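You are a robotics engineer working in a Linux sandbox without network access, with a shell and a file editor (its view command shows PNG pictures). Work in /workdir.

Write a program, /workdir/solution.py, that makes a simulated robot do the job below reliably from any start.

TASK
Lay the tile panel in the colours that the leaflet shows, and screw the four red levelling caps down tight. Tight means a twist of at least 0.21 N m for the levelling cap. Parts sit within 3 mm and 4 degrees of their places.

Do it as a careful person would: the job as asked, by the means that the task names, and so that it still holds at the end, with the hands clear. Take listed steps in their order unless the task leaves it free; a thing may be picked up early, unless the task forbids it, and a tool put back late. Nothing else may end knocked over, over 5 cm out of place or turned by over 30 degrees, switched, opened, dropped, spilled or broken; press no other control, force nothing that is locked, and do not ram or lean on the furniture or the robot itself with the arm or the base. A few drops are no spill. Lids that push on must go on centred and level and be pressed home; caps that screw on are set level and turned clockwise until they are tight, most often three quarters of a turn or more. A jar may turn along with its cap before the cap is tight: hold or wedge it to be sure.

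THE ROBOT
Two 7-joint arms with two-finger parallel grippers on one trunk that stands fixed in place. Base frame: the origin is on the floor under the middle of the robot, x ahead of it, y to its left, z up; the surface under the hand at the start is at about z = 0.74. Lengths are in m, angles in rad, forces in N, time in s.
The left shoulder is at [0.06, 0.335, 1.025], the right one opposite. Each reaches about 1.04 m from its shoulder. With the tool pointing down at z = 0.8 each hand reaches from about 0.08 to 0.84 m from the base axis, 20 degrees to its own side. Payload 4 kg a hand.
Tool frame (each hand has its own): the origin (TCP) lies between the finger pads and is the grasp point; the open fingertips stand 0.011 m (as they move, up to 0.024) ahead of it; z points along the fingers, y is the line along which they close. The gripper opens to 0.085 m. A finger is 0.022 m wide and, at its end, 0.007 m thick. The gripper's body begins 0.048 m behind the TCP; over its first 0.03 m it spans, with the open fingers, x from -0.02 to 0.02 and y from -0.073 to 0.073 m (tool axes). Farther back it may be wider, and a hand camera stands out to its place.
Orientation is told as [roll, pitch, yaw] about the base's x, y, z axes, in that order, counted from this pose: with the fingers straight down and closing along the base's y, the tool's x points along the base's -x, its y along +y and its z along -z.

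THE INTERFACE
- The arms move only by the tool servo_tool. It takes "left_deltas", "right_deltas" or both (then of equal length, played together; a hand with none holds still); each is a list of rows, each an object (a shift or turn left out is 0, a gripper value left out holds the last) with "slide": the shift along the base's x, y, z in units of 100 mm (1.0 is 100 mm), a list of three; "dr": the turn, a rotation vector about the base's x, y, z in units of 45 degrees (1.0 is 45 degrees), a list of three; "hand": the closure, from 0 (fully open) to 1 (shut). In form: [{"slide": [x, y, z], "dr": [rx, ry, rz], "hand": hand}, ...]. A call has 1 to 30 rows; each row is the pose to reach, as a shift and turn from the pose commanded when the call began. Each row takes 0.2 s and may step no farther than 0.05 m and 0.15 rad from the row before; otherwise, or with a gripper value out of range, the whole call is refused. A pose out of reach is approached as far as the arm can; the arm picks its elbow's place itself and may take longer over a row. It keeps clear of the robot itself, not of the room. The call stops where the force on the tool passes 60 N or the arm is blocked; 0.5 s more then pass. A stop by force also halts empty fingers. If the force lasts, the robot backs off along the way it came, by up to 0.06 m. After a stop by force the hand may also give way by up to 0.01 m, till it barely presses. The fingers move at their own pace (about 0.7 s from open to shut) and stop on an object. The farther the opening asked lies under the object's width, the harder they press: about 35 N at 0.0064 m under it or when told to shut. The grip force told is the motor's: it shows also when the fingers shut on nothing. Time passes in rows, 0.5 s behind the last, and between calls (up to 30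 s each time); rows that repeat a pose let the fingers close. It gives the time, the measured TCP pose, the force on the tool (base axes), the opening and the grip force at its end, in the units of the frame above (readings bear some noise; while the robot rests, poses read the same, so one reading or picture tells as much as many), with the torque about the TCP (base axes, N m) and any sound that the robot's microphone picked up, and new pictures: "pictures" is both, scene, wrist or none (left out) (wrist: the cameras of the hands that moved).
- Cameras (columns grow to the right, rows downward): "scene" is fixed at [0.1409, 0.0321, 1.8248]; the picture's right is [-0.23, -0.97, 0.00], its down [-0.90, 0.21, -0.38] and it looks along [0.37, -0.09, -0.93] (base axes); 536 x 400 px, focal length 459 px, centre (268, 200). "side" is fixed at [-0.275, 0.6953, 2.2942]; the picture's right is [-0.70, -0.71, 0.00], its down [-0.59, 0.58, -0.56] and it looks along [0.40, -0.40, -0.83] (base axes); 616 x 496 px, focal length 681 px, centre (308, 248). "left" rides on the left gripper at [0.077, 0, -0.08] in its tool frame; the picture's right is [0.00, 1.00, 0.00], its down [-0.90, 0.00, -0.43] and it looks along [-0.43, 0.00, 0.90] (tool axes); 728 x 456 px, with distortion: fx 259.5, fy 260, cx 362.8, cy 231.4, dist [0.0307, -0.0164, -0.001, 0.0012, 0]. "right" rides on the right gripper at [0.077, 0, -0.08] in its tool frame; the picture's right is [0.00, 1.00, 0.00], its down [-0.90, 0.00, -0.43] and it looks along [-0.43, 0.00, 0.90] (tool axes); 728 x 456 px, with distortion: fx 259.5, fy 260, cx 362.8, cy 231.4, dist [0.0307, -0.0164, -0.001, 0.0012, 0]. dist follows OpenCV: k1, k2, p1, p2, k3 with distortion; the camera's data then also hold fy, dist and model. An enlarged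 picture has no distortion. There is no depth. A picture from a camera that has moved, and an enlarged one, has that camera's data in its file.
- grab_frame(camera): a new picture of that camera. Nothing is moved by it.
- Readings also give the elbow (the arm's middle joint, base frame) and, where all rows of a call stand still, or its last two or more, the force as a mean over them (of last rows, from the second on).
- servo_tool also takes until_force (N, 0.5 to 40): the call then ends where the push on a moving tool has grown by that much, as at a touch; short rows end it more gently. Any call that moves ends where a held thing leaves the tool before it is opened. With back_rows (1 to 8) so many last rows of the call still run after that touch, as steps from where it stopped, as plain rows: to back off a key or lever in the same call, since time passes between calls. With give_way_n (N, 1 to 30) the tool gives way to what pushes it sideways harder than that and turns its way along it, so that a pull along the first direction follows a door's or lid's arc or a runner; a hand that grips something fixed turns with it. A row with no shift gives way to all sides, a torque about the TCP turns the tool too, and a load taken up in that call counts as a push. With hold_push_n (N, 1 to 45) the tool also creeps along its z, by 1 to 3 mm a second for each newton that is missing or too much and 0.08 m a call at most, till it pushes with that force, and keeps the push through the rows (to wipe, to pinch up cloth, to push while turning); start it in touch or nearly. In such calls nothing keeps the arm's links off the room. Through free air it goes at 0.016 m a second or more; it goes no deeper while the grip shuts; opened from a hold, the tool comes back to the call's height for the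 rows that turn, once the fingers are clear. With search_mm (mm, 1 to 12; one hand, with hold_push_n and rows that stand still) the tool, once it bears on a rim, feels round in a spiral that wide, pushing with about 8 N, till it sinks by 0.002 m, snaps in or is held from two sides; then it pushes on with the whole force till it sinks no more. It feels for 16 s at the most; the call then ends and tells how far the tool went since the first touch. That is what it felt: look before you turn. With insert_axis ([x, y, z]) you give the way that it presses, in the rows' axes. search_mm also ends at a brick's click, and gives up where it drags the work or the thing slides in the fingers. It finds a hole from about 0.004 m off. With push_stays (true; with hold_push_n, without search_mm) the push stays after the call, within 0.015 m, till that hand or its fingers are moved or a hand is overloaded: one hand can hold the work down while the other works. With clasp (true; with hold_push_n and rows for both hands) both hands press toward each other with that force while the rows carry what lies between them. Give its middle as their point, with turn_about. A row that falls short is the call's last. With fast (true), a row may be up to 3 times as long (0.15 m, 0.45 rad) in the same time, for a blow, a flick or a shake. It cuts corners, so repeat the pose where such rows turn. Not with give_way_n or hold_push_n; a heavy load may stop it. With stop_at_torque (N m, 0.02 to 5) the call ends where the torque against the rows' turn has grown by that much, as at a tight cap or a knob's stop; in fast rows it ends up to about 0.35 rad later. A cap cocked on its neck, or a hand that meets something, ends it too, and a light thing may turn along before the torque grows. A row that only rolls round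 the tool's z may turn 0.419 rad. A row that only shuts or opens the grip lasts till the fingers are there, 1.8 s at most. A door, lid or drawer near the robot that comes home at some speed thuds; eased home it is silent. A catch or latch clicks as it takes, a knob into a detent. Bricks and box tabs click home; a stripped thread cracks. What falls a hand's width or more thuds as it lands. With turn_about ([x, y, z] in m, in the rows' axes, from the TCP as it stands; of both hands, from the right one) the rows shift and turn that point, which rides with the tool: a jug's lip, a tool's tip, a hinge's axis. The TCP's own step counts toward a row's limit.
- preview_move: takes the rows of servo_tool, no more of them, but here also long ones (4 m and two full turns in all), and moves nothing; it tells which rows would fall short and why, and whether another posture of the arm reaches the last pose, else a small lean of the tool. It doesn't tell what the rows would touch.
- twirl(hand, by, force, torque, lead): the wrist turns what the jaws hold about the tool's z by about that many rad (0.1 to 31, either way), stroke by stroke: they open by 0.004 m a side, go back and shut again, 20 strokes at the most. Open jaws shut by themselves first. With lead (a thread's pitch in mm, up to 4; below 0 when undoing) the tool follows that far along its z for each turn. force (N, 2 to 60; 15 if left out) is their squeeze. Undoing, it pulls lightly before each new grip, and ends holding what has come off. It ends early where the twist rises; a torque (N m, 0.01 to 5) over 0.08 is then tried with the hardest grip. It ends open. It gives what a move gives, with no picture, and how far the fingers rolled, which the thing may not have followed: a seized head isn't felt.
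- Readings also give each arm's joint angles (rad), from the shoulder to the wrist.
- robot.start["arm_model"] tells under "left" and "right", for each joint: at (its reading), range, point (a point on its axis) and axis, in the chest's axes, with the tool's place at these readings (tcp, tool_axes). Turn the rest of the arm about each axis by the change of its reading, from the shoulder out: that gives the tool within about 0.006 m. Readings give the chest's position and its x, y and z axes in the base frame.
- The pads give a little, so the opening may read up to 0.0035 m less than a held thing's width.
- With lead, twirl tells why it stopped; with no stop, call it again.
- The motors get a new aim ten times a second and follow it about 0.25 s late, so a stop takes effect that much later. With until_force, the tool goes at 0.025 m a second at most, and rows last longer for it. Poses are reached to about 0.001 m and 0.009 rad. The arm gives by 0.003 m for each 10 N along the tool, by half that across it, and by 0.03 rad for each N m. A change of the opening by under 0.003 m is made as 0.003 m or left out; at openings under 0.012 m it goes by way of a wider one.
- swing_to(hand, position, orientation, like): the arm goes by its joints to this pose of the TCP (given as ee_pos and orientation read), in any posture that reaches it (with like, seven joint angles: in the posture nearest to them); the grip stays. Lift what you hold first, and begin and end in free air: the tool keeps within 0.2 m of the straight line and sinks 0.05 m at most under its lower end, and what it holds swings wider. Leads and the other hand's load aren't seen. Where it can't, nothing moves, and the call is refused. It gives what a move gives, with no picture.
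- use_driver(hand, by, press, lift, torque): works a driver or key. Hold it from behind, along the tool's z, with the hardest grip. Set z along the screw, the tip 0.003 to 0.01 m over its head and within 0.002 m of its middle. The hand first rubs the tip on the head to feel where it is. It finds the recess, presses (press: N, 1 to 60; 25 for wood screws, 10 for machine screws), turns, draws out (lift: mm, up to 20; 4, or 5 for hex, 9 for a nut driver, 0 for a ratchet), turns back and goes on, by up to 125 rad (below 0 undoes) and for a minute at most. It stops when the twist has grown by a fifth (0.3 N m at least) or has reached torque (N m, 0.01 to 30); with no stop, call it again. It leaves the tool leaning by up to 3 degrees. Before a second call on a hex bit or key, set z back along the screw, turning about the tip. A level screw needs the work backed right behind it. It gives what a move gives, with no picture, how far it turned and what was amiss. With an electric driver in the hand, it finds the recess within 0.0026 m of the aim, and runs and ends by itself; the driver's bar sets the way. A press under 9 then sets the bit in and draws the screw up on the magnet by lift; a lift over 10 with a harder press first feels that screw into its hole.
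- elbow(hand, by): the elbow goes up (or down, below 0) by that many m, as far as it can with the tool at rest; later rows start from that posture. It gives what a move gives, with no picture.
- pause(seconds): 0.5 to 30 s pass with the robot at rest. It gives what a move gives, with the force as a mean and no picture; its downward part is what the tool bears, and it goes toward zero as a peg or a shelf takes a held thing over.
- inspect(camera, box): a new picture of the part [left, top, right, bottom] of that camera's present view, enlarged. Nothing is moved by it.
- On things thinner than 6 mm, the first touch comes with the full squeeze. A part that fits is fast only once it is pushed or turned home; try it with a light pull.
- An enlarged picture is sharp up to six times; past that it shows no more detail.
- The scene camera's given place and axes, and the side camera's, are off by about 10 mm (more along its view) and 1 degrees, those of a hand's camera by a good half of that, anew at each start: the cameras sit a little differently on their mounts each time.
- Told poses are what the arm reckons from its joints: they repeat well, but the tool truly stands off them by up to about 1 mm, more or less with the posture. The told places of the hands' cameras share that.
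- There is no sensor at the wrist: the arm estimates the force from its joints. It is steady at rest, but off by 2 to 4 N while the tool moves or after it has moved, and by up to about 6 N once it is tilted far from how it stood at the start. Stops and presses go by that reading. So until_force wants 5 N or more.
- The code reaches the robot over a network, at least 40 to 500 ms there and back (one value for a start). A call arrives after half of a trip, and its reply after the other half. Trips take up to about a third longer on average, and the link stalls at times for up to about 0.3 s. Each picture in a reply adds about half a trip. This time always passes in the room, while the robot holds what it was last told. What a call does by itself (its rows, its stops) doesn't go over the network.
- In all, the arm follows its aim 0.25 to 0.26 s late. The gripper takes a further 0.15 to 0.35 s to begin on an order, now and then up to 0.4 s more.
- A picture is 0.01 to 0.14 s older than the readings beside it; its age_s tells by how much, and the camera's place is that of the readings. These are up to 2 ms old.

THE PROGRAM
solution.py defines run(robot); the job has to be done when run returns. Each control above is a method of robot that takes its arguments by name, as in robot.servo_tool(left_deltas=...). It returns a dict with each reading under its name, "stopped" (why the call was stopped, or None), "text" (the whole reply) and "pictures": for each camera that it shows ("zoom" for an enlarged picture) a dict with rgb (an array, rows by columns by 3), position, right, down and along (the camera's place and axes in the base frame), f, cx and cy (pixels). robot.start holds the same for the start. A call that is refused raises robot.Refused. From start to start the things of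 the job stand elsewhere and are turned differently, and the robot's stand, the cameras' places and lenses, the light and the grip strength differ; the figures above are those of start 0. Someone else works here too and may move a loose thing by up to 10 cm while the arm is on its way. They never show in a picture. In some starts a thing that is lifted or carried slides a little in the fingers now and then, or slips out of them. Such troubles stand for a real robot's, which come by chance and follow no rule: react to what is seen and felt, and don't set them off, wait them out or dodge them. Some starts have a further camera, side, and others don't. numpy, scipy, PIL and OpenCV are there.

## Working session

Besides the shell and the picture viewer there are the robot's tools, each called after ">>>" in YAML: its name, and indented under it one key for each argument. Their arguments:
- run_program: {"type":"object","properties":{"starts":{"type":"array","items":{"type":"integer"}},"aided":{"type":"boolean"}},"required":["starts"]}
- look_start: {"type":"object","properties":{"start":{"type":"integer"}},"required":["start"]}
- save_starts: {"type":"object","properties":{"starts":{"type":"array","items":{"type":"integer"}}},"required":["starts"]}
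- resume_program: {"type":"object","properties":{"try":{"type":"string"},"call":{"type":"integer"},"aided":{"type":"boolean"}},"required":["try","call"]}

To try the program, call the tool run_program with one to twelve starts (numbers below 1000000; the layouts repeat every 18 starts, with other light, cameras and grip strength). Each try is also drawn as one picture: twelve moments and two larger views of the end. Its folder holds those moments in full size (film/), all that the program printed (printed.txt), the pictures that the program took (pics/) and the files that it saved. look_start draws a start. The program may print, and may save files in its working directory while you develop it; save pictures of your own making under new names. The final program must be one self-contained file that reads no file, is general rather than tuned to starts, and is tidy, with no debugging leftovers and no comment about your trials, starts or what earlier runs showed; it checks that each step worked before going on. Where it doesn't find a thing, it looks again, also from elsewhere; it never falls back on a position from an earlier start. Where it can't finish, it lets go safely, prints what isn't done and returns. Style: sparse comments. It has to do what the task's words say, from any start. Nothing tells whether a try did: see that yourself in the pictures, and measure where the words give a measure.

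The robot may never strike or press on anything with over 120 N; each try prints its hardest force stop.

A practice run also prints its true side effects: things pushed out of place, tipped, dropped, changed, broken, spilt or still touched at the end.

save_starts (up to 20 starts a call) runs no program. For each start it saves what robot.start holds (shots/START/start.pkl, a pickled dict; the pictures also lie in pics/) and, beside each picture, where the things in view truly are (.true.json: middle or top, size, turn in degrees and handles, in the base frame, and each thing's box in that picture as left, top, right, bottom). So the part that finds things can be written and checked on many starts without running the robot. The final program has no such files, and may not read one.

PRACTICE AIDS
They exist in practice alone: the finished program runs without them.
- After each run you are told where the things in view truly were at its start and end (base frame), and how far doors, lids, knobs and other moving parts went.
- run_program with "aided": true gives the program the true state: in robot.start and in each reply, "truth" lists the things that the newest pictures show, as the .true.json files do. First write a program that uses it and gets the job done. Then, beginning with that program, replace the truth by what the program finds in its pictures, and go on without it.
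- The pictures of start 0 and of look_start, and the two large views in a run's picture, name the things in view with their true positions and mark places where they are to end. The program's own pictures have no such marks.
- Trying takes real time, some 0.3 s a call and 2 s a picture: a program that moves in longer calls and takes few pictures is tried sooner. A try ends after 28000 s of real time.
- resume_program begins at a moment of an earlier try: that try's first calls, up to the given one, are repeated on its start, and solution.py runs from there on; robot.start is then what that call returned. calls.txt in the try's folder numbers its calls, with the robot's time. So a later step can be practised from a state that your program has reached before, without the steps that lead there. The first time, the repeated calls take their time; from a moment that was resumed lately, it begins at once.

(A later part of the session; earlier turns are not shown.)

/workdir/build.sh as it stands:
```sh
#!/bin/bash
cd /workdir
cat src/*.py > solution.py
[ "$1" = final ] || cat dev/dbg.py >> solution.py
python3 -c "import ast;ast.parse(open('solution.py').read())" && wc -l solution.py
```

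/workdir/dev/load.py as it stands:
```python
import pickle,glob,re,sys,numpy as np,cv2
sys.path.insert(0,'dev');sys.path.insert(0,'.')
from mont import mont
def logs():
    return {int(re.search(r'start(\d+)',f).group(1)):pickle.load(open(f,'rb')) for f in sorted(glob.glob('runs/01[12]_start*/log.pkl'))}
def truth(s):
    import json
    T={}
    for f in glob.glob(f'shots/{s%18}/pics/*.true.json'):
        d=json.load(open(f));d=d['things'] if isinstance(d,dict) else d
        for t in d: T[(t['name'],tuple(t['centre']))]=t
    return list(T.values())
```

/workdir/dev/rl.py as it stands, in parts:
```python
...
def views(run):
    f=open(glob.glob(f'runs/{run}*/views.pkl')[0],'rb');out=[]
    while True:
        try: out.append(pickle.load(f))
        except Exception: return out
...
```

```bash
cd /workdir && cat src/d_leaflet.py dev/dbg.py dev/perturb2.py dev/state.py dev/sp.sh dev/sm.sh dev/rl.py; ls runs | tail -30
```

```text
def cap_dots(rgb):
    """The middles of the red dots in a picture that is balanced on the paper."""
    log = np.log(cv2.GaussianBlur(rgb, (0, 0), 1.0) + 0.02)
    red = (log[..., 0] - log[..., 1] > 0.5) & (log[..., 2] - log[..., 1] > -0.35)
    _, _, stats, middles = cv2.connectedComponentsWithStats(red.astype(np.uint8))
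    return middles[(stats[:, 4] >= 6) & (stats[:, 4] < 600)]


def read_pattern(picture):
    """The seats' colours in the leaflet's view of the finished panel, or None. Its four caps give the scale."""
    rgb = picture['rgb'].astype(np.float32)
    grey = rgb.min(-1)
    rgb /= np.median(rgb[grey > np.percentile(grey, 92)], axis=0)
    dots = cap_dots(rgb)[:40]
    spots = np.array([[(u + a * SIZES[shape][0], v + b * SIZES[shape][1], 1) for a in np.linspace(-0.35, 0.35, 6)
                       for b in (-0.2, 0, 0.2)] for shape, u, v in SEATS])
    inks = np.log(np.array([INKS[colour] for colour in TILE_COLOURS]) + 0.02)
    best, colours = 0.85, None
    for (near, far), (one, other) in itertools.permutations(itertools.combinations(dots, 2), 2):
        across, along = far - near, other - one
        if np.linalg.norm(near + far - one - other) > 0.15 * np.linalg.norm(across) or not 1 < np.hypot(*along) / np.hypot(*across) < 3:
            continue
        if along[0] * across[1] > along[1] * across[0]:
            one, other = other, one
        for corners in ([near, one, other, far], [far, other, one, near]):
            where = spots @ np.linalg.lstsq(np.c_[STUDS, np.ones(4)], np.array(corners), rcond=None)[0]
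            seen = np.log(cv2.remap(rgb, where.astype(np.float32), None, cv2.INTER_LINEAR) + 0.02)
            off = seen[:, :, None] - inks
            off -= 0.6 * off.mean(-1, keepdims=True)
            votes = (np.linalg.norm(off, axis=-1) < 0.2).mean(1)
            read = [TILE_COLOURS[k] for k in votes.argmax(1)]
            borders = all((colour == 'blue') == (shape == 'border') for colour, (shape, _, _) in zip(read, SEATS))
            if borders and votes.max(1).min() > 0.6 and votes.max(1).mean() > best:
                best, colours = votes.max(1).mean(), read
    return colours


def find_leaflet(view, board):
    """The outline of the table that the leaflet covers from this view, or None. Its near side is the leaflet's foot."""
    step, frame = 0.004, at(board[0, 3] + 0.25, board[1, 3], board[2, 3] - PLATE_TOP)
    rgb, seen = view.overhead(frame, (0.3, 0.5), step)
    white = (colour_maps(rgb)['white'] > 0.5).astype(np.uint8)
    contours, _ = cv2.findContours(cv2.morphologyEx(white, cv2.MORPH_OPEN, np.ones((2, 2))), cv2.RETR_EXTERNAL, cv2.CHAIN_APPROX_SIMPLE)
    sheet = max(contours, key=cv2.contourArea, default=None)
    if sheet is None or cv2.contourArea(sheet) * step ** 2 < 0.03:
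        return None
    solid = cv2.morphologyEx(cv2.fillPoly(np.zeros_like(white), [sheet], 1), cv2.MORPH_OPEN, np.ones((15, 15)))
    outline = cv2.convexHull(cv2.findNonZero(solid))[:, 0]
    return ((outline - (np.array(seen.shape[::-1]) - 1) / 2) * step + frame[:2, 3]).astype(np.float32)


def bare_table(views, frame, half, step):
    """A map of where the pictures show plain wood with no edge across it."""
    plain, rough = False, False
    for view in views:
        rgb, seen = view.overhead(frame, half, step)
        rgb = cv2.medianBlur(rgb.clip(0, 255).astype(np.uint8), 7).astype(np.float32)
        log = np.log(rgb + 5)
        contrast = cv2.morphologyEx(np.dstack([log.mean(-1), 3 * (log[..., 0] - log[..., 1])]), cv2.MORPH_GRADIENT, np.ones((3, 3)))
        good = (colour_maps(rgb)['wood'] > 0.3) & (contrast.max(-1) < 0.1)
        seen = cv2.erode(seen.astype(np.uint8), np.ones((7, 7))) > 0
        plain, rough = plain | (seen & good), rough | (seen & ~good)
    return plain & ~rough


# ---- development wrapper
import pickle, time, traceback
np.set_printoptions(suppress=True, linewidth=200)
LOG, J = [], {}
def say(*a):
    line = '%6.1f ' % J['job'].clock + ' '.join(str(x) for x in a)
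    J['f'].write(line + '\n'); J['f'].flush()
def p6(p): return '[%.4f %.4f %.4f y%.3f t%.3f]' % (*p[:3, 3], yaw_of(p), tilt_of(p))
def d6(a, b):
    d = np.linalg.inv(a) @ b
    return np.r_[d[:3, 3] * 1000, Rotation.from_matrix(d[:3, :3]).as_rotvec() * 1000].round(1)
def patch(cls, name):
    def deco(f):
        old = getattr(cls, name)
        setattr(cls, name, lambda self, *a, **k: f(old, self, *a, **k))
    return deco
@patch(Arm, 'call')
def _(old, self, tool, **k):
    r = old(self, tool, **k); J['job'].clock = self.reading['clock']; J['n'] += 1
    extra = {x: v for x, v in self.reading.items() if not x.startswith(('left_', 'right_', 'chest', 'left joints', 'right joints')) and x not in ('stopped', 'text', 'clock', 'pictures', 'truth')}
    extra = {x: v for x, v in extra.items() if not x.startswith('stopped')}
    if r or extra: say('   call', tool, self.name, 'touch' if 'changed by as much' in str(r) else r, str(extra)[:260] if extra else '', 'F', np.round(self.reading[self.name + '_force'], 0), 'w %.4f' % self.width())
    return r
@patch(Arm, 'look')
def _(old, self, goal=None, opening=None):
    if goal is not None: self.move(goal, opening)
    r = self.robot.grab_frame(camera=self.name); pic = r['pictures'][self.name]; J['n'] += 1
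    view = View(pic, self); job = J['job']; J['truth'] = r.get('truth')
    small = dict(pic); small['rgb'] = cv2.imencode('.png', pic['rgb'])[1]
    who = [f.name for f in traceback.extract_stack() if f.name not in ('_', '<lambda>')][-1]
    rec = dict(i=len(LOG), who=who, hand=self.name, pic=small, read={k: v for k, v in self.reading.items() if k.startswith(self.name)}, truth=r.get('truth'),
               mount=self.mount, cast=self.cast, board=job.board, table=job.table, leaflet=job.leaflet, call=J['n'],
               laid=[(p.colour, p.shape, p.pose) for p in job.laid], held=self.held and (self.held.colour, self.held.shape, self.held.pose))
    LOG.append(rec); pickle.dump(rec, J['v']); J['v'].flush()
    say(' view', rec['i'], who, self.name, p6(self.measured()), 'q7 %.2f' % self.roll(), 'res', (self.measured() - self.aim)[:3, 3].round(4) * 1000, 'call', J['n'])
    return view
@patch(Arm, 'lower')
def _(old, self, goal, early):
    r = old(self, goal, early); say('  lower ends %.1f mm above' % (r * 1000)); return r
@patch(Job, 'spot_board')
def _(old, self, *a):
    r = old(self, *a); say('  spot_board', p6(r[0]), round(r[1], 2)); return r
@patch(Job, 'follow_board')
def _(old, self, view):
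    b = self.board; r = old(self, view); say('  board', r, round(J['share'], 2), d6(b, self.board)); return r
@patch(View, 'fit')
def _(old, self, *a):
    r = old(self, *a); J['share'] = r[1]; return r
@patch(Job, 'calibrate')
def _(old, self, arm):
    m = arm.mount; r = old(self, arm); say('mount', arm.name, d6(m, arm.mount), arm.cast.round(2), p6(self.board)); return r
def brief(parts): return '; '.join('%s %s %.3f %.3f %.3f t%.0f q%.2f' % (p.colour[0], p.shape[0], *p.pose[:3, 3], np.degrees(tilt_of(p.pose)), p.share) for p in parts)
@patch(Job, 'take_stock')
def _(old, self, views):
    old(self, views); say('stock', len(self.loose), brief(self.loose))
@patch(Job, 'parts_in')
def _(old, self, view):
    r = old(self, view); say('  sees', brief(r)); return r
@patch(Job, 'pick')
def _(old, self, arm, part, hand, opening):
    say('pick', arm.name, part, p6(part.pose), 'grip', d6(hand, part.pose)[:3], 'open %.3f' % opening, 'stretch %.3f' % arm.stretch(hand))
    r = old(self, arm, part, hand, opening); say('  picked', r, 'w %.4f' % arm.width()); return r
_fh, _fp = fit_held, fit_part
def fit_held(view, part):
    r = _fh(view, part); say('  held', d6(np.eye(4), part.pose), '->', d6(np.eye(4), r.pose), round(r.share, 2)); return r
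def fit_part(view, part, levels):
    J['fp'] = _fp(view, part, levels); return J['fp']
@patch(Job, 'near_seat')
def _(old, self, view, goal):
    r = old(self, view, goal)
    T = [t for t in J['truth'] or [] if t['name'].startswith(goal.colour) and np.hypot(*(t['centre'][:2] - (self.board @ goal.pose)[:2, 3])) < 0.03]
    tr = ''
    if T and goal.shape != 'cap':
        d = d6(self.board @ goal.pose, at(*T[0]['centre'][:2], T[0]['centre'][2] + 0.006)); tr = 'TRUE %s tilt %s' % (d[:3], T[0]['tilt'])
    say('  seated', goal, seated(r), d6(np.eye(4), r.pose), round(r.share, 2), tr); return r
for _n in ('set_down', 'survey', 'refind_board', 'review', 'push_back', 'screw', 'sweep', 'drag'):
    @patch(Job, _n)
    def _(old, self, *a, _n=_n):
        say(_n); r = old(self, *a)
        if _n == 'review': say(_n, '->', r)
        return r
@patch(Job, 'lies_flat')
def _(old, self, goal):
    r = old(self, goal); say('  lies_flat', r); return r
@patch(Job, 'shortfall')
def _(old, self, spare):
    r = old(self, spare)
    if r.any(): say('shortfall', r.round(3))
    return r
@patch(Job, 'install')
def _(old, self, goal):
    say('==== install', goal, goal.pose[:2, 3], 'call', J['n'])
    return old(self, goal)
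@patch(Dropped, '__init__')
def _(old, self, arm):
    old(self, arm); say('!!!! DROPPED', p6(arm.measured()), 'w %.4f' % arm.width()); J['drops'] = J.get('drops', 0) + 1
@patch(Job, '__init__')
def _(old, self, robot):
    old(self, robot); self.clock = 0; J['job'] = self
_run = run
def run(robot):
    J.update(f=open('trace.txt', 'w'), v=open('views.pkl', 'wb'), n=0); t0 = time.time()
    try: _run(robot)
    except Exception: print(traceback.format_exc()[-1500:])
    print('clock %.0f real %.0f views %d drops %d' % (J['job'].clock, time.time() - t0, len(LOG), J.get('drops', 0)))
PD = set()
@patch(Job, 'hover')
def _(old, self, arm, goal):
    hand = self.seat_pose(arm, goal)
    if hand is None or id(goal) in PD: return old(self, arm, goal)
    PD.add(id(goal)); PR = np.random.default_rng(int(hand[0, 3] * 1e6)); hand = raised(hand, HOVER)
    turn = arm.bearing(hand) - arm.bearing(arm.aim) - arm.side * (arm.roll_at(hand) - arm.roll())
    path = [arm.eased(p) for p in steps(arm.aim, hand, 0.035, turn=turn)]
    k = int(PR.uniform(0.15, 0.85) * min(len(path), 26))
    say('PERTURB drop', k, len(path))
    path = (path + path[-1:] * 4)[:k + 4]
    rows = [{'slide': ((pose - arm.aim)[:3, 3] * 10).tolist(), 'dr': (Rotation.from_matrix(pose[:3, :3] @ arm.aim[:3, :3].T).as_rotvec() * 4 / np.pi).tolist()} for pose in path]
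    rows[k]['hand'] = 1 - (goal.girth + 0.01) / FULL_OPENING
    arm.held = None
    arm.call('servo_tool', **{arm.name + '_deltas': rows}); arm.aim = arm.measured()
    raise Dropped(arm)
# prints code that rebuilds the Job as it stood at a view of a logged run
exec(open('dev/rl.py').read())
V=views(sys.argv[1]);call=int(sys.argv[2]);V=[r for r in V if r['call']<=call+1];r=V[-1]
A={h:[q for q in V if q['hand']==h][-1] for h in('left','right')}
print('''
def restore(robot):
    robot.start.update(robot.pause(seconds=0.5))
    job=Job(robot);job.board=np.array(%s);job.table=%r;job.leaflet=np.float32(%s)
    for arm,m,c in zip(job.arms,%s,%s): arm.mount,arm.cast,arm.leaflet=np.array(m),np.float32(c),job.leaflet
    job.goals=[Part(c,s,at(u,v,0.012)) for c,(s,u,v) in zip('green white white yellow green white green blue blue'.split(),SEATS)]+[Part('red','cap',at(u,v,0.037)) for u,v in STUDS]
    job.laid=job.goals[:%d];vs=[]
    for arm in job.arms:
        job.use(arm);vs.append(job.overlook(arm,0.55,0.02))
    job.bare=bare_table(vs,at(*MAP_MIDDLE,job.table),MAP_HALF,MAP_STEP)
    return job
'''%(r['board'].tolist(),float(r['table']),r['leaflet'].tolist(),[A[h]['mount'].tolist() for h in A],[A[h]['cast'].tolist() for h in A],len(r['laid'])))
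#!/bin/bash
for d in /workdir/runs/$1*; do echo "## $(basename $d): $(tail -n3 $d/printed.txt | tr '\n' ' ' | cut -c1-100)"
python3 - $d <<'P'
import sys,re
o='';low=None
for l in open(sys.argv[1]+'/trace.txt'):
    w=l.split()
    if len(w)<2: continue
    if w[1]=='====': o+='\n'+w[3][0]+w[4][0]+':'
    elif w[1]=='PERTURB': o+=' P'+w[2][0]
    elif w[1]=='lower': low=w[3]
    elif w[1]=='seated':
        t=re.search(r'tilt (\d+)',l);t=t.group(1) if t else '?'
        if 'rev' in o[-200:].split('\n')[-1] and 'True' in l and t in'0?': continue
        o+=' %s%s'%('ok' if 'True' in l else 'no',t)
    elif w[1]=='lies_flat': o+='(%s%s)'%(w[2][0],low)
    elif w[1]=='sweep': o+=' S'
    elif w[1]=='picked': o+=' pick' if w[2]=='True' else ' MISS'
    elif w[1] in('set_down','survey','drag'): o+=' '+w[1]
    elif w[1]=='review' and len(w)==2: o+='\nrev'
    elif w[1]=='!!!!': o+=' D'
print(o.strip().replace('\n',' | '))
P
done
#!/bin/bash
# compact summary of a run's trace: only what is unusual
for d in /workdir/runs/$1*; do echo "## $(basename $d): $(tail -n3 $d/printed.txt | tr '\n' ' ' | cut -c1-200)"
grep -E "DROPPED|seated.*False|picked False|set_down|survey|refind|shortfall|review ->|push_back|board False|out of reach|blocked|force" $d/trace.txt | grep -v "^ *[0-9.]* *view" | cut -c1-${2:-110} | awk '{k=$2; if(k=="set_down"||k=="survey"||k=="refind_board"){printf "%s@%d ",k,$1} else print "\n"$0}' | grep -v '^$'; done
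import sys;sys.path.insert(0,'dev')
from load import *
import time;from collections import Counter
exec(''.join(open(f).read() for f in sorted(glob.glob('src/*.py'))))
np.set_printoptions(suppress=True,linewidth=170)
def views(run):
    f=open(glob.glob(f'runs/{run}*/views.pkl')[0],'rb');out=[]
    while True:
        try: out.append(pickle.load(f))
        except Exception: return out
class FA(Arm):
    def __init__(s,r):
        s.name=r['hand'];s.side=1 if s.name=='left' else -1;s.reading=r['read'];s.mount=r['mount'];s.cast=r['cast'];s.shoulder=np.array([0.06,0.335*s.side,1.025]);s.aim=s.measured();s.leaflet=r['leaflet'];s.held=None
        s.lens=r.get('lens',LENS)
LENS=None
def mk(r):
    p=dict(r['pic']);p['rgb']=cv2.imdecode(p['rgb'],1);return View(p,FA(r))
def mkjob(r,v):
    j=Job.__new__(Job);j.board=r['board'];j.table=r['table'];j.leaflet=r['leaflet'];j.laid=[Part(*x) for x in r['laid']];j.loose=[];j.failed=[]
    o=FA(r);o.side*=-1;o.shoulder=o.shoulder*(1,-1,1);j.arms=[v.arm,o];return j
def draw(v,solids,im=None,col=(0,255,255),z=1):
    im=cv2.resize(v.raw,None,fx=z,fy=z,interpolation=cv2.INTER_CUBIC).clip(0,255).astype('u1') if im is None else im
    for c in v.paint(solids)[1][:len(solids)]:
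        if len(c)>2: cv2.polylines(im,[np.round(((v.pixels(c)+.5)*z-.5)*16).clip(-1e6,1e6).astype('i4')],True,col,1,cv2.LINE_AA,4)
    return im
def diff(a,b):
    d=np.linalg.inv(a)@b;return np.r_[d[:3,3]*1000,Rotation.from_matrix(d[:3,:3]).as_rotvec()*1000].round(1)
def tparts(r):
    out=[]
    for t in r['truth'] or []:
        n=t['name'].split();sh={'wall':'long','half':'half','border':'border','cap':'cap'}.get(n[1])
        if sh is None: continue
        p=Part('red' if sh=='cap' else n[0],sh,at(*t['centre'][:2],t['centre'][2]+SIZES[sh][2]/2,np.radians(t['yaw'])));p.tilt=t['tilt'];out.append(p)
    return out
def recal(V):
    """old logs: calibrate afresh with the rigid camera"""
    for h in('left','right'):
        I=[r['i'] for r in V if r['hand']==h and r['who']=='calibrate'];R=[V[i] for i in [I[0]-1]+I]
        R[0]['mount']=None;v0=mk(R[0]);vs=[v0]
        for r in R[1:]: v=mk(r);v.arm=v0.arm;vs.append(v)
        v0.arm.cast=R[-1]['cast'];B=V[20]['board']
        P=[v.fit(board_solids([]),find_board(v,B,0.03,[]),(0.01,0.01,0.01,0.02,0.02,0.03),0.003)[0] for v in vs]
        m,B=calibrate(vs,P)
        for r in V:
            if r['hand']==h: r['mount']=m;r['cast']=v0.arm.cast;r['B']=B
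    return V
016_start223
016_start228
016_start231
017_start222
018_start222
019_start222
020_start217
020_start218
020_start220
020_start221
020_start224
020_start225
021_start218
021_start224
021_start226
021_start227
021_start229
021_start230
022_start218
022_start224
022_start226
022_start227
022_start229
022_start232
023_start226
023_start227
023_start229
023_start230
023_start232
023_start233
```

```bash
cd /workdir && ./build.sh && tail -5 solution.py && df -h . | tail -1 && du -sh runs
```

```text
1515 solution.py
def run(robot):
    J.update(f=open('trace.txt', 'w'), v=open('views.pkl', 'wb'), n=0); t0 = time.time()
    try: _run(robot)
    except Exception: print(traceback.format_exc()[-1500:])
    print('clock %.0f real %.0f views %d drops %d' % (J['job'].clock, time.time() - t0, len(LOG), J.get('drops', 0)))
/dev/vda        252G  4.8G   77G   6% /
3.2G	runs
```

>>> run_program:
  starts: [308,314,316,317,322,323]
  aided: false

```text
start 308: the program ran to its end; ended at 37 s after 19 calls; force stops 0; side effects: none; picture: runs/024_start308/film.png
truly, at the start (base frame, m): tile backer board middle [0.57, 0.098, 0.763], turned -61.0 degrees; green wall tile middle [0.504, 0.42, 0.755], turned -90.0 degrees; white wall tile middle [0.674, 0.479, 0.755], turned 79.0 degrees; white half tile middle [0.515, -0.277, 0.755], turned -90.0 degrees; yellow wall tile middle [0.448, -0.248, 0.755], turned 88.0 degrees; green half tile middle [0.515, -0.181, 0.755], turned -90.0 degrees; white wall tile middle [0.406, 0.388, 0.755], turned -116.0 degrees; green wall tile middle [0.576, 0.42, 0.755], turned -90.0 degrees; blue border tile middle [0.575, -0.228, 0.755], turned -90.0 degrees; blue border tile middle [0.632, -0.306, 0.755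], turned 89.0 degrees; levelling cap middle [0.62, -0.171, 0.761], turned -176.0 degrees; levelling cap middle [0.678, -0.203, 0.761], turned -90.0 degrees; levelling cap middle [0.678, -0.251, 0.761], turned -90.0 degrees; levelling cap middle [0.678, -0.299, 0.761], turned -90.0 degrees; small tile board middle [0.558, -0.228, 0.744], turned -90.0 degrees; long tile board middle [0.54, 0.42, 0.744], turned -90.0 degrees
truly, at the end (base frame, m): tile backer board middle [0.57, 0.098, 0.763], turned -61.0 degrees; green wall tile middle [0.504, 0.42, 0.755], turned -90.0 degrees; white wall tile middle [0.674, 0.479, 0.755], turned 79.0 degrees; white half tile middle [0.515, -0.277, 0.755], turned -90.0 degrees; yellow wall tile middle [0.448, -0.248, 0.755], turned 88.0 degrees; green half tile middle [0.515, -0.181, 0.755], turned -90.0 degrees; white wall tile middle [0.406, 0.388, 0.755], turned -116.0 degrees; green wall tile middle [0.576, 0.42, 0.755], turned -90.0 degrees; blue border tile middle [0.575, -0.228, 0.755], turned -90.0 degrees; blue border tile middle [0.632, -0.306, 0.755], turned 89.0 degrees; levelling cap middle [0.62, -0.171, 0.761], turned -176.0 degrees; levelling cap middle [0.678, -0.203, 0.761], turned -90.0 degrees; levelling cap middle [0.678, -0.251, 0.761], turned -90.0 degrees; levelling cap middle [0.678, -0.299, 0.761], turned -90.0 degrees; long tile board middle [0.54, 0.42, 0.744], turned -90.0 degrees; small tile board middle [0.558, -0.228, 0.744], turned -90.0 degrees
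Stopped: the backer board was not found.
Not done: the whole panel
clock 36 real 36 views 8 drops 0

start 314: the program ran to its end; ended at 542 s after 280 calls; force stops 0; side effects: none; picture: runs/024_start314/film.png
truly, at the start (base frame, m): tile backer board middle [0.479, -0.01, 0.763], turned -168.0 degrees; green wall tile middle [0.488, 0.341, 0.755], turned -67.0 degrees; white wall tile middle [0.621, 0.396, 0.755], turned -67.0 degrees; white half tile middle [0.447, -0.334, 0.755], turned -85.0 degrees; yellow wall tile middle [0.371, -0.293, 0.755], turned -85.0 degrees; green half tile middle [0.438, -0.239, 0.755], turned -85.0 degrees; white wall tile middle [0.397, 0.347, 0.755], turned -74.0 degrees; green wall tile middle [0.554, 0.368, 0.755], turned -67.0 degrees; blue border tile middle [0.502, -0.281, 0.755], turned -85.0 degrees; blue border tile middle [0.549, -0.277, 0.755], turned -85.0 degrees; levelling cap middle [0.598, -0.2, 0.761], turned -85.0 degrees; levelling cap middle [0.603, -0.248, 0.761], turned -85.0 degrees; levelling cap middle [0.607, -0.296, 0.761], turned -85.0 degrees; levelling cap middle [0.606, -0.366, 0.761], turned 147.0 degrees; small tile board middle [0.485, -0.283, 0.744], turned -85.0 degrees; long tile board middle [0.521, 0.355, 0.744], turned -67.0 degrees
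truly, at the end (base frame, m): tile backer board middle [0.479, -0.01, 0.763], turned -168.0 degrees; green wall tile middle [0.416, -0.066, 0.767], turned -168.0 degrees; white wall tile middle [0.396, 0.032, 0.767], turned -168.0 degrees; white half tile middle [0.584, 0.019, 0.767], turned 12.0 degrees; yellow wall tile middle [0.477, -0.002, 0.767], turned 12.0 degrees; green half tile middle [0.371, -0.024, 0.767], turned 12.0 degrees; white wall tile middle [0.558, -0.036, 0.767], turned -168.0 degrees; green wall tile middle [0.539, 0.062, 0.767], turned 12.0 degrees; blue border tile middle [0.471, -0.207, 0.759], turned -59.0 degrees; blue border tile middle [0.566, -0.073, 0.767], turned 12.0 degrees; levelling cap middle [0.598, -0.2, 0.761], turned -85.0 degrees; levelling cap middle [0.603, -0.248, 0.761], turned -85.0 degrees; levelling cap middle [0.607, -0.296, 0.761], turned -85.0 degrees; levelling cap middle [0.606, -0.366, 0.761], turned 147.0 degrees; long tile board middle [0.521, 0.355, 0.744], turned -67.0 degrees; small tile board middle [0.485, -0.283, 0.744], turned -85.0 degrees
Stopped: no blue border tile could be picked up.
Not done: blue border tile, levelling cap, levelling cap, levelling cap, levelling cap
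clock 542 real 625 views 79 drops 3

start 316: the program ran to its end; ended at 1054 s after 417 calls; force stops 0; side effects: none; picture: runs/024_start316/film.png
truly, at the start (base frame, m): tile backer board middle [0.547, 0.157, 0.763], turned 169.0 degrees; green wall tile middle [0.504, 0.42, 0.755], turned -90.0 degrees; white wall tile middle [0.671, 0.403, 0.755], turned 54.0 degrees; white half tile middle [0.51, -0.311, 0.755], turned -75.0 degrees; yellow wall tile middle [0.431, -0.316, 0.755], turned -64.0 degrees; green half tile middle [0.485, -0.218, 0.755], turned -75.0 degrees; white wall tile middle [0.416, 0.508, 0.755], turned -94.0 degrees; green wall tile middle [0.576, 0.42, 0.755], turned -90.0 degrees; blue border tile middle [0.555, -0.249, 0.755], turned -75.0 degrees; blue border tile middle [0.601, -0.236, 0.755], turned -75.0 degrees; levelling cap middle [0.636, -0.152, 0.761], turned -75.0 degrees; levelling cap middle [0.648, -0.198, 0.761], turned -75.0 degrees; levelling cap middle [0.661, -0.245, 0.761], turned -75.0 degrees; levelling cap middle [0.674, -0.291, 0.761], turned -75.0 degrees; long tile board middle [0.54, 0.42, 0.744], turned -90.0 degrees; small tile board middle [0.539, -0.253, 0.744], turned -75.0 degrees
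truly, at the end (base frame, m): tile backer board middle [0.547, 0.157, 0.763], turned 169.0 degrees; green wall tile middle [0.629, 0.201, 0.767], turned -11.0 degrees; white wall tile middle [0.486, 0.228, 0.767], turned -11.0 degrees; white half tile middle [0.655, 0.144, 0.767], turned -11.0 degrees; yellow wall tile middle [0.548, 0.165, 0.767], turned -11.0 degrees; green half tile middle [0.441, 0.186, 0.767], turned -11.0 degrees; white wall tile middle [0.61, 0.103, 0.767], turned 169.0 degrees; green wall tile middle [0.468, 0.129, 0.767], turned 169.0 degrees; blue border tile middle [0.603, 0.065, 0.767], turned -11.0 degrees; blue border tile middle [0.46, 0.093, 0.767], turned -11.0 degrees; levelling cap middle [0.553, 0.19, 0.785], turned 2.0 degrees; levelling cap middle [0.615, 0.127, 0.785], turned 98.0 degrees; levelling cap middle [0.534, 0.091, 0.785], turned 117.0 degrees; levelling cap middle [0.472, 0.154, 0.785], turned 136.0 degrees; long tile board middle [0.54, 0.42, 0.744], turned -90.0 degrees; small tile board middle [0.539, -0.253, 0.744], turned -75.0 degrees
The panel is laid and its four caps are tight.
clock 1054 real 1416 views 76 drops 1

start 317: the program ran to its end; ended at 1059 s after 491 calls; force stops 0; side effects: none; picture: runs/024_start317/film.png
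truly, at the start (base frame, m): tile backer board middle [0.603, -0.075, 0.763], turned -6.0 degrees; green wall tile middle [0.559, 0.314, 0.755], turned -98.0 degrees; white wall tile middle [0.696, 0.26, 0.755], turned -103.0 degrees; white half tile middle [0.555, -0.414, 0.755], turned -92.0 degrees; yellow wall tile middle [0.46, -0.409, 0.755], turned -84.0 degrees; green half tile middle [0.559, -0.318, 0.755], turned -92.0 degrees; white wall tile middle [0.488, 0.324, 0.755], turned -98.0 degrees; green wall tile middle [0.631, 0.304, 0.755], turned -98.0 degrees; blue border tile middle [0.609, -0.458, 0.755], turned -98.0 degrees; blue border tile middle [0.664, -0.37, 0.755], turned -92.0 degrees; levelling cap middle [0.72, -0.282, 0.761], turned 93.0 degrees; levelling cap middle [0.721, -0.348, 0.761], turned -92.0 degrees; levelling cap middle [0.613, -0.329, 0.761], turned 100.0 degrees; levelling cap middle [0.717, -0.444, 0.761], turned -92.0 degrees; small tile board middle [0.6, -0.368, 0.744], turned -92.0 degrees; long tile board middle [0.595, 0.309, 0.744], turned -98.0 degrees
truly, at the end (base frame, m): tile backer board middle [0.603, -0.075, 0.763], turned -6.0 degrees; green wall tile middle [0.525, -0.125, 0.767], turned -6.0 degrees; white wall tile middle [0.669, -0.14, 0.767], turned 174.0 degrees; white half tile middle [0.494, -0.073, 0.767], turned -6.0 degrees; yellow wall tile middle [0.602, -0.083, 0.767], turned -6.0 degrees; green half tile middle [0.71, -0.093, 0.767], turned -6.0 degrees; white wall tile middle [0.534, -0.027, 0.767], turned 174.0 degrees; green wall tile middle [0.679, -0.041, 0.767], turned 174.0 degrees; blue border tile middle [0.538, 0.011, 0.767], turned -5.0 degrees; blue border tile middle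 [0.683, -0.003, 0.767], turned -6.0 degrees; levelling cap middle [0.61, -0.008, 0.785], turned -101.0 degrees; levelling cap middle [0.6, -0.108, 0.785], turned 75.0 degrees; levelling cap middle [0.533, -0.051, 0.785], turned -72.0 degrees; levelling cap middle [0.677, -0.065, 0.785], turned 105.0 degrees; small tile board middle [0.6, -0.368, 0.744], turned -92.0 degrees; long tile board middle [0.595, 0.309, 0.744], turned -98.0 degrees
The panel is laid and its four caps are tight.
clock 1058 real 1407 views 83 drops 2

start 322: the program ran to its end; ended at 1014 s after 476 calls; force stops 0; side effects: none; picture: runs/024_start322/film.png
truly, at the start (base frame, m): tile backer board middle [0.629, 0.02, 0.763], turned -97.0 degrees; green wall tile middle [0.559, 0.365, 0.755], turned -105.0 degrees; white wall tile middle [0.727, 0.386, 0.755], turned -80.0 degrees; white half tile middle [0.546, -0.371, 0.755], turned -98.0 degrees; yellow wall tile middle [0.481, -0.313, 0.755], turned -98.0 degrees; green half tile middle [0.559, -0.276, 0.755], turned -98.0 degrees; white wall tile middle [0.489, 0.383, 0.755], turned -105.0 degrees; green wall tile middle [0.628, 0.346, 0.755], turned -105.0 degrees; blue border tile middle [0.612, -0.332, 0.755], turned -98.0 degrees; blue border tile middle [0.659, -0.338, 0.755], turned -98.0 degrees; levelling cap middle [0.724, -0.275, 0.761], turned -98.0 degrees; levelling cap middle [0.717, -0.322, 0.761], turned -98.0 degrees; levelling cap middle [0.711, -0.37, 0.761], turned -98.0 degrees; levelling cap middle [0.704, -0.417, 0.761], turned -98.0 degrees; long tile board middle [0.593, 0.355, 0.744], turned -105.0 degrees; small tile board middle [0.595, -0.329, 0.744], turned -98.0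 degrees
truly, at the end (base frame, m): tile backer board middle [0.625, 0.021, 0.763], turned -96.0 degrees; green wall tile middle [0.658, -0.056, 0.767], turned -96.0 degrees; white wall tile middle [0.674, 0.089, 0.767], turned -96.0 degrees; white half tile middle [0.628, 0.13, 0.767], turned 84.0 degrees; yellow wall tile middle [0.617, 0.021, 0.767], turned -96.0 degrees; green half tile middle [0.605, -0.087, 0.767], turned -96.0 degrees; white wall tile middle [0.559, -0.045, 0.767], turned -96.0 degrees; green wall tile middle [0.576, 0.099, 0.767], turned -96.0 degrees; blue border tile middle [0.712, 0.084, 0.767], turned -96.0 degrees; blue border tile middle [0.696, -0.061, 0.767], turned -96.0 degrees; levelling cap middle [0.592, 0.024, 0.785], turned 67.0 degrees; levelling cap middle [0.65, 0.091, 0.785], turned 104.0 degrees; levelling cap middle [0.634, -0.053, 0.785], turned 107.0 degrees; levelling cap middle [0.691, 0.013, 0.785], turned 138.0 degrees; long tile board middle [0.593, 0.355, 0.744], turned -105.0 degrees; small tile board middle [0.595, -0.329, 0.744], turned -98.0 degrees
The panel is laid and its four caps are tight.
clock 1014 real 1375 views 78 drops 0

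start 323: the program ran to its end; ended at 960 s after 416 calls; force stops 0; side effects: none; picture: runs/024_start323/film.png
truly, at the start (base frame, m): tile backer board middle [0.58, -0.067, 0.763], turned -171.0 degrees; green wall tile middle [0.544, 0.195, 0.755], turned -89.0 degrees; white wall tile middle [0.711, 0.204, 0.755], turned 83.0 degrees; white half tile middle [0.551, -0.414, 0.755], turned -87.0 degrees; yellow wall tile middle [0.463, -0.389, 0.755], turned -113.0 degrees; green half tile middle [0.545, -0.318, 0.755], turned -87.0 degrees; white wall tile middle [0.463, 0.274, 0.755], turned 75.0 degrees; green wall tile middle [0.616, 0.197, 0.755], turned -89.0 degrees; blue border tile middle [0.608, -0.362, 0.755], turned -87.0 degrees; blue border tile middle [0.655, -0.36, 0.755], turned -87.0 degrees; levelling cap middle [0.707, -0.284, 0.761], turned -87.0 degrees; levelling cap middle [0.709, -0.332, 0.761], turned -87.0 degrees; levelling cap middle [0.712, -0.38, 0.761], turned -87.0 degrees; levelling cap middle [0.715, -0.428, 0.761], turned -87.0 degrees; small tile board middle [0.591, -0.363, 0.744], turned -87.0 degrees; long tile board middle [0.58, 0.196, 0.744], turned -89.0 degrees
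truly, at the end (base frame, m): tile backer board middle [0.58, -0.067, 0.763], turned -171.0 degrees; green wall tile middle [0.514, -0.119, 0.767], turned -171.0 degrees; white wall tile middle [0.657, -0.097, 0.767], turned 9.0 degrees; white half tile middle [0.686, -0.043, 0.767], turned 9.0 degrees; yellow wall tile middle [0.578, -0.06, 0.767], turned 9.0 degrees; green half tile middle [0.47, -0.076, 0.767], turned 9.0 degrees; white wall tile middle [0.499, -0.021, 0.767], turned 9.0 degrees; green wall tile middle [0.643, 0.001, 0.767], turned 9.0 degrees; blue border tile middle [0.664, -0.135, 0.767], turned 9.0 degrees; blue border tile middle [0.52, -0.157, 0.767], turned 9.0 degrees; levelling cap middle [0.654, -0.073, 0.785], turned 118.0 degrees; levelling cap middle [0.575, -0.034, 0.785], turned 89.0 degrees; levelling cap middle [0.511, -0.095, 0.785], turned 49.0 degrees; levelling cap middle [0.59, -0.133, 0.785], turned 87.0 degrees; small tile board middle [0.591, -0.363, 0.744], turned -87.0 degrees; long tile board middle [0.58, 0.196, 0.744], turned -89.0 degrees
The panel is laid and its four caps are tight.
clock 960 real 1281 views 72 drops 0
```

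```bash
cd /workdir && cat runs/024_start308/trace.txt; dev/sp.sh 024; cat dev/mont.py; cat > dev/t1.py <<'E'
exec(open('dev/rl.py').read())
V=views('024_start308')
ims=[cv2.imdecode(r['pic']['rgb'],1)[...,::-1] for r in V[4:8]]
cv2.imwrite('v/a.png',np.vstack([np.hstack(ims[:2]),np.hstack(ims[2:4])]))
E
python3 dev/t1.py
```

```text
   3.3  view 0 overlook right [0.6000 -0.2397 1.0295 y-1.569 t0.005] q7 1.18 res [ 0.   0.2 -0.4] call 2
   5.7  view 1 overlook right [0.5502 -0.4202 1.0299 y-1.576 t0.003] q7 1.51 res [ 0.1 -0.2 -0.1] call 4
  11.5  view 2 overlook left [0.6000 0.2404 1.0297 y1.569 t0.004] q7 1.31 res [ 0.   0.3 -0.2] call 7
  13.9  view 3 overlook left [0.5497 0.4206 1.0308 y1.569 t0.003] q7 1.67 res [-0.2  0.5  0.6] call 9
  20.0  view 4 overlook right [0.5495 -0.0199 1.0300 y-1.569 t0.002] q7 0.77 res [-0.4  0.1  0. ] call 12
  20.0   spot_board [0.4174 -0.0154 0.7604 y-1.557 t0.003] 0.09
  23.4  view 5 overlook right [0.6001 -0.1005 1.0302 y-1.569 t0.003] q7 0.94 res [ 0.1 -0.4  0.1] call 14
  23.4   spot_board [0.8647 -0.2723 0.7614 y2.788 t0.008] 0.08
  27.5  view 6 overlook right [0.5000 0.0599 1.0297 y-1.569 t0.002] q7 0.62 res [ 0.  -0.1 -0.2] call 16
  27.5   spot_board [0.4248 0.0304 0.7782 y-1.561 t0.006] 0.07
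  31.0  view 7 overlook right [0.5506 -0.0205 1.0301 y-1.569 t0.003] q7 0.78 res [ 0.4 -0.4  0.1] call 18
  31.0   spot_board [0.4182 -0.0169 0.7603 y-1.561 t0.007] 0.08
## 024_start308: Stopped: the backer board was not found. Not done: the whole panel clock 36 real 36 views 8 drops 0 

## 024_start314: Stopped: no blue border tile could be picked up. Not done: blue border tile, levelling cap, levellin
gl: pick ok?(T3.0) | wl: pick D pick ok?(T2.9) | wh: pick ok?(T2.6) | yl: pick ok?(T2.6) | gh: pick D no? no? pick ok?(T2.8) | wl: pick ok?(T2.9) | gl: pick ok?(T3.0) | bb: pick ok?(T3.1) | bb: pick D survey survey survey
## 024_start316: The panel is laid and its four caps are tight. clock 1054 real 1416 views 76 drops 1 
gl: pick ok?(T2.3) | wl: pick ok?(T2.3) | wh: pick set_down D pick ok?(T2.2) | yl: pick ok?(T2.3) | gh: pick no? S ok?(T2.2) | wl: pick ok?(T2.2) | gl: pick ok?(T2.3) | bb: pick ok?(T2.8) | bb: pick ok?(T3.1) | rev | lc: pick ok? | lc: pick set_down pick ok? | lc: pick ok? | lc: pick ok? | rev
## 024_start317: The panel is laid and its four caps are tight. clock 1058 real 1407 views 83 drops 2 
gl: pick ok?(T3.3) | wl: MISS pick set_down D pick ok?(T2.7) | wh: pick D MISS MISS drag MISS pick ok?(T3.1) | yl: pick ok?(T2.6) | gh: pick ok?(T2.5) | wl: pick ok?(T3.1) | gl: pick ok?(T3.5) | bb: pick ok?(T3.2) | bb: pick ok?(T2.4) | rev | lc: pick ok? | lc: pick ok? | lc: pick ok? | lc: pick ok? | rev
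## 024_start322: The panel is laid and its four caps are tight. clock 1014 real 1375 views 78 drops 0 
gl: pick ok?(T3.0) | wl: pick ok?(T3.2) | wh: pick set_down pick ok?(T3.4) | yl: pick ok?(T2.3) | gh: pick ok?(T2.1) | wl: pick ok?(T3.3) | gl: pick ok?(T3.5) | bb: pick set_down pick ok?(T3.7) | bb: pick ok?(T2.8) | rev | lc: pick ok? | lc: pick set_down pick ok? | lc: pick ok? | lc: pick ok? | rev
## 024_start323: The panel is laid and its four caps are tight. clock 960 real 1281 views 72 drops 0 
gl: pick ok?(T2.7) | wl: pick ok?(T2.7) | wh: pick ok?(T2.6) | yl: pick ok?(T2.8) | gh: pick ok?(T3.0) | wl: pick set_down pick ok?(T3.2) | gl: pick ok?(T3.2) | bb: pick ok?(T2.9) | bb: pick ok?(T3.0) | rev | lc: pick ok? | lc: pick ok? | lc: MISS pick ok? | lc: pick ok? | rev
import pickle,sys,numpy as np,cv2
from PIL import Image
def mont(ims,cols,path='v/a.png',scale=1):
    h=max(i.shape[0] for i in ims);w=max(i.shape[1] for i in ims)
    rows=(len(ims)+cols-1)//cols;M=np.zeros((rows*h,cols*w,3),'u1')
    for k,i in enumerate(ims):
        if i.ndim==2: i=np.dstack([i]*3)
        M[k//cols*h:k//cols*h+i.shape[0],k%cols*w:k%cols*w+i.shape[1]]=np.clip(i,0,255)
    if scale!=1: M=cv2.resize(M,None,fx=scale,fy=scale,interpolation=cv2.INTER_AREA if scale<1 else cv2.INTER_CUBIC)
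    Image.fromarray(M).save(path)
```

View /workdir/v/a.png

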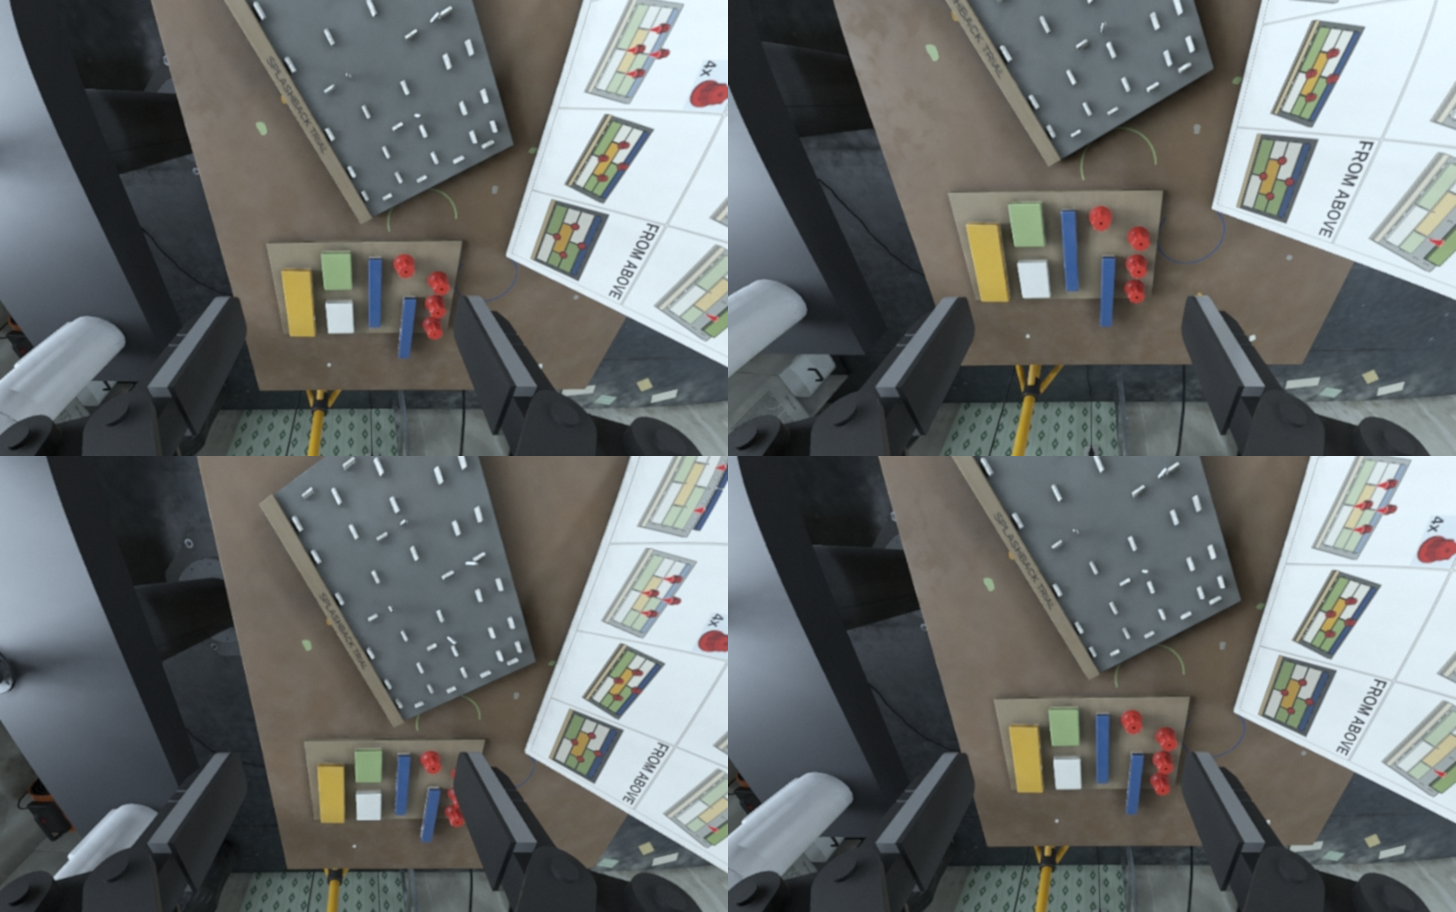

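```bash
cd /workdir && grep -h "mount" runs/*/trace.txt | sed 's/.*mount //' | sed -E 's/\[[^]]*\] \[([^]]*)\].*/\1/' | sort -u | awk '{print $1,$2,$3,$4, log($2/$4)}' | sort -k5 -n | awk 'NR<=8||NR>=0{a[NR]=$0} END{for(i=1;i<=8;i++)print a[i]; print "..",NR; for(i=NR-7;i<=NR;i++)print a[i]}'; ls shots | wc -l; ls shots | head -80 | tr '\n' ' '; cat dev/load.py; cat > dev/t1.py <<'E'
exec(open('dev/rl.py').read())
V=views('024_start308')
for r in V[2:8]:
    im=cv2.imdecode(r['pic']['rgb'],1).astype(float)
    print(r['hand'],'plate',np.median(im[60:120,350:420].reshape(-1,3),0),'paper',np.median(im[200:330,620:720].reshape(-1,3),0),'wood',np.median(im[150:220,230:280].reshape(-1,3),0),'pad',np.median(im[330:350,200:215].reshape(-1,3),0))
E
python3 dev/t1.py
```

```text
.. 0








28
0 1 10 1008 1014 11 12 13 14 15 16 17 18 2 24 3 30 36 4 42 48 5 500003 54 6 7 8 9 import pickle,glob,re,sys,numpy as np,cv2
sys.path.insert(0,'dev');sys.path.insert(0,'.')
from mont import mont
def logs():
    return {int(re.search(r'start(\d+)',f).group(1)):pickle.load(open(f,'rb')) for f in sorted(glob.glob('runs/01[12]_start*/log.pkl'))}
def truth(s):
    import json
    T={}
    for f in glob.glob(f'shots/{s%18}/pics/*.true.json'):
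        d=json.load(open(f));d=d['things'] if isinstance(d,dict) else d
        for t in d: T[(t['name'],tuple(t['centre']))]=t
    return list(T.values())
left plate [80. 86. 88.] paper [87. 91. 95.] wood [96. 87. 76.] pad [51. 54. 56.]
left plate [104.  95.  81.] paper [59. 54. 42.] wood [115. 112.  99.] pad [59. 63. 66.]
right plate [ 98. 108. 114.] paper [220. 234. 242.] wood [119. 111. 101.] pad [37.5 40.  41. ]
right plate [103. 113. 119.] paper [165. 175. 170.] wood [124. 116. 106.] pad [40. 42. 43.]
right plate [ 99. 110. 116.] paper [213. 227. 234.] wood [112. 104.  94.] pad [37. 38. 39.]
right plate [ 96. 107. 112.] paper [217. 231. 238.] wood [117. 109.  99.] pad [37. 39. 40.]awk: cmd. line:1: (FILENAME=- FNR=1) fatal: division by zero attempted
```

```bash
cd /workdir && grep -h " mount " runs/*/trace.txt | python3 -c "
import sys,re,numpy as np
L=set()
for l in sys.stdin:
    b=re.findall(r'\[([^]]*)\]',l)
    if len(b)>=2 and len(b[1].split())==3: L.add(tuple(float(x) for x in b[1].split()))
A=np.array(sorted(L,key=lambda c:c[0]/c[2]));print(len(A));print(np.c_[A,np.log(A[:,0]/A[:,2]),np.log(A[:,1]/np.sqrt(A[:,0]*A[:,2]))].round(2))"; ls shots/0 shots/0/pics; cat dev/data.py
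```

```text
32
[[ 0.93  1.01  1.06 -0.13  0.02]
 [ 0.97  1.01  1.02 -0.05  0.02]
 [ 0.97  1.02  1.01 -0.04  0.03]
 [ 0.98  1.02  1.   -0.02  0.03]
 [ 0.99  1.02  0.99  0.    0.03]
 [ 1.    1.01  0.99  0.01  0.01]
 [ 1.    1.01  0.98  0.02  0.02]
 [ 1.    1.02  0.98  0.02  0.03]
 [ 1.01  1.01  0.98  0.03  0.02]
 [ 1.    1.03  0.97  0.03  0.04]
 [ 1.02  1.    0.98  0.04  0.  ]
 [ 1.02  1.01  0.97  0.05  0.02]
 [ 1.01  1.03  0.96  0.05  0.04]
 [ 1.02  1.02  0.96  0.06  0.03]
 [ 1.03  1.    0.96  0.07  0.01]
 [ 1.03  1.02  0.96  0.07  0.03]
 [ 1.03  1.01  0.95  0.08  0.02]
 [ 1.03  1.02  0.95  0.08  0.03]
 [ 1.04  1.01  0.95  0.09  0.02]
 [ 1.04  1.02  0.95  0.09  0.03]
 [ 1.04  1.02  0.94  0.1   0.03]
 [ 1.03  1.04  0.93  0.1   0.06]
 [ 1.04  1.03  0.93  0.11  0.05]
 [ 1.04  1.04  0.93  0.11  0.06]
 [ 1.05  1.02  0.93  0.12  0.03]
 [ 1.05  1.03  0.92  0.13  0.05]
 [ 1.06  1.03  0.91  0.15  0.05]
 [ 1.07  1.02  0.91  0.16  0.03]
 [ 1.08  1.01  0.91  0.17  0.02]
 [ 1.09  1.02  0.9   0.19  0.03]
 [ 1.1   1.01  0.89  0.21  0.02]
 [ 1.1   1.02  0.88  0.22  0.04]]
shots/0:
pics
start.pkl

shots/0/pics:
000_left.json
000_left.png
000_left.true.json
000_right.json
000_right.png
000_right.true.json
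000_scene.json
000_scene.png
000_scene.true.json
000_side.json
000_side.png
000_side.true.json
exec(open('dev/rl.py').read())
import os
def dataset(pats=('014*','016*','020*'),who=('fetch','check')):
    D=[]
    for run in sorted(sum((glob.glob('runs/'+p) for p in pats),[])):
        for r in views(run[5:]):
            if r['who'] in who and r['mount'] is not None:
                v=mk(r)
                if v.hand[2,3]>0.88: continue
                T=[t for t in tparts(r) if apart(t.pose,v.hand)<0.04 and t.shape!='cap']
                if T: D.append((run[5:],r,v,min(T,key=lambda t:apart(t.pose,v.hand))))
    return D
```

>>> save_starts:
  starts: [2000,2001,2002,2003,2004,2005,2006,2007,2008,2009,2010,2011,2012,2013,2014,2015,2016,2017,2018,2019]

```text
shots/2000: start.pkl, pics/000_scene.true.json, pics/000_right.true.json, pics/000_left.true.json, pics/000_side.true.json
shots/2001: start.pkl, pics/000_scene.true.json, pics/000_right.true.json, pics/000_left.true.json, pics/000_side.true.json
shots/2002: start.pkl, pics/000_scene.true.json, pics/000_right.true.json, pics/000_left.true.json, pics/000_side.true.json
shots/2003: start.pkl, pics/000_scene.true.json, pics/000_right.true.json, pics/000_left.true.json, pics/000_side.true.json
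shots/2004: start.pkl, pics/000_scene.true.json, pics/000_right.true.json, pics/000_left.true.json, pics/000_side.true.json
shots/2005: start.pkl, pics/000_scene.true.json, pics/000_right.true.json, pics/000_left.true.json, pics/000_side.true.json
shots/2006: start.pkl, pics/000_scene.true.json, pics/000_right.true.json, pics/000_left.true.json, pics/000_side.true.json
shots/2007: start.pkl, pics/000_scene.true.json, pics/000_right.true.json, pics/000_left.true.json, pics/000_side.true.json
shots/2008: start.pkl, pics/000_scene.true.json, pics/000_right.true.json, pics/000_left.true.json, pics/000_side.true.json
shots/2009: start.pkl, pics/000_scene.true.json, pics/000_right.true.json, pics/000_left.true.json, pics/000_side.true.json
shots/2010: start.pkl, pics/000_scene.true.json, pics/000_right.true.json, pics/000_left.true.json, pics/000_side.true.json
shots/2011: start.pkl, pics/000_scene.true.json, pics/000_right.true.json, pics/000_left.true.json, pics/000_side.true.json
shots/2012: start.pkl, pics/000_scene.true.json, pics/000_right.true.json, pics/000_left.true.json, pics/000_side.true.json
shots/2013: start.pkl, pics/000_scene.true.json, pics/000_right.true.json, pics/000_left.true.json, pics/000_side.true.json
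shots/2014: start.pkl, pics/000_scene.true.json, pics/000_right.true.json, pics/000_left.true.json, pics/000_side.true.json
shots/2015: start.pkl, pics/000_scene.true.json, pics/000_right.true.json, pics/000_left.true.json, pics/000_side.true.json
shots/2016: start.pkl, pics/000_scene.true.json, pics/000_right.true.json, pics/000_left.true.json, pics/000_side.true.json
shots/2017: start.pkl, pics/000_scene.true.json, pics/000_right.true.json, pics/000_left.true.json, pics/000_side.true.json
shots/2018: start.pkl, pics/000_scene.true.json, pics/000_right.true.json, pics/000_left.true.json, pics/000_side.true.json
shots/2019: start.pkl, pics/000_scene.true.json, pics/000_right.true.json, pics/000_left.true.json, pics/000_side.true.json
```

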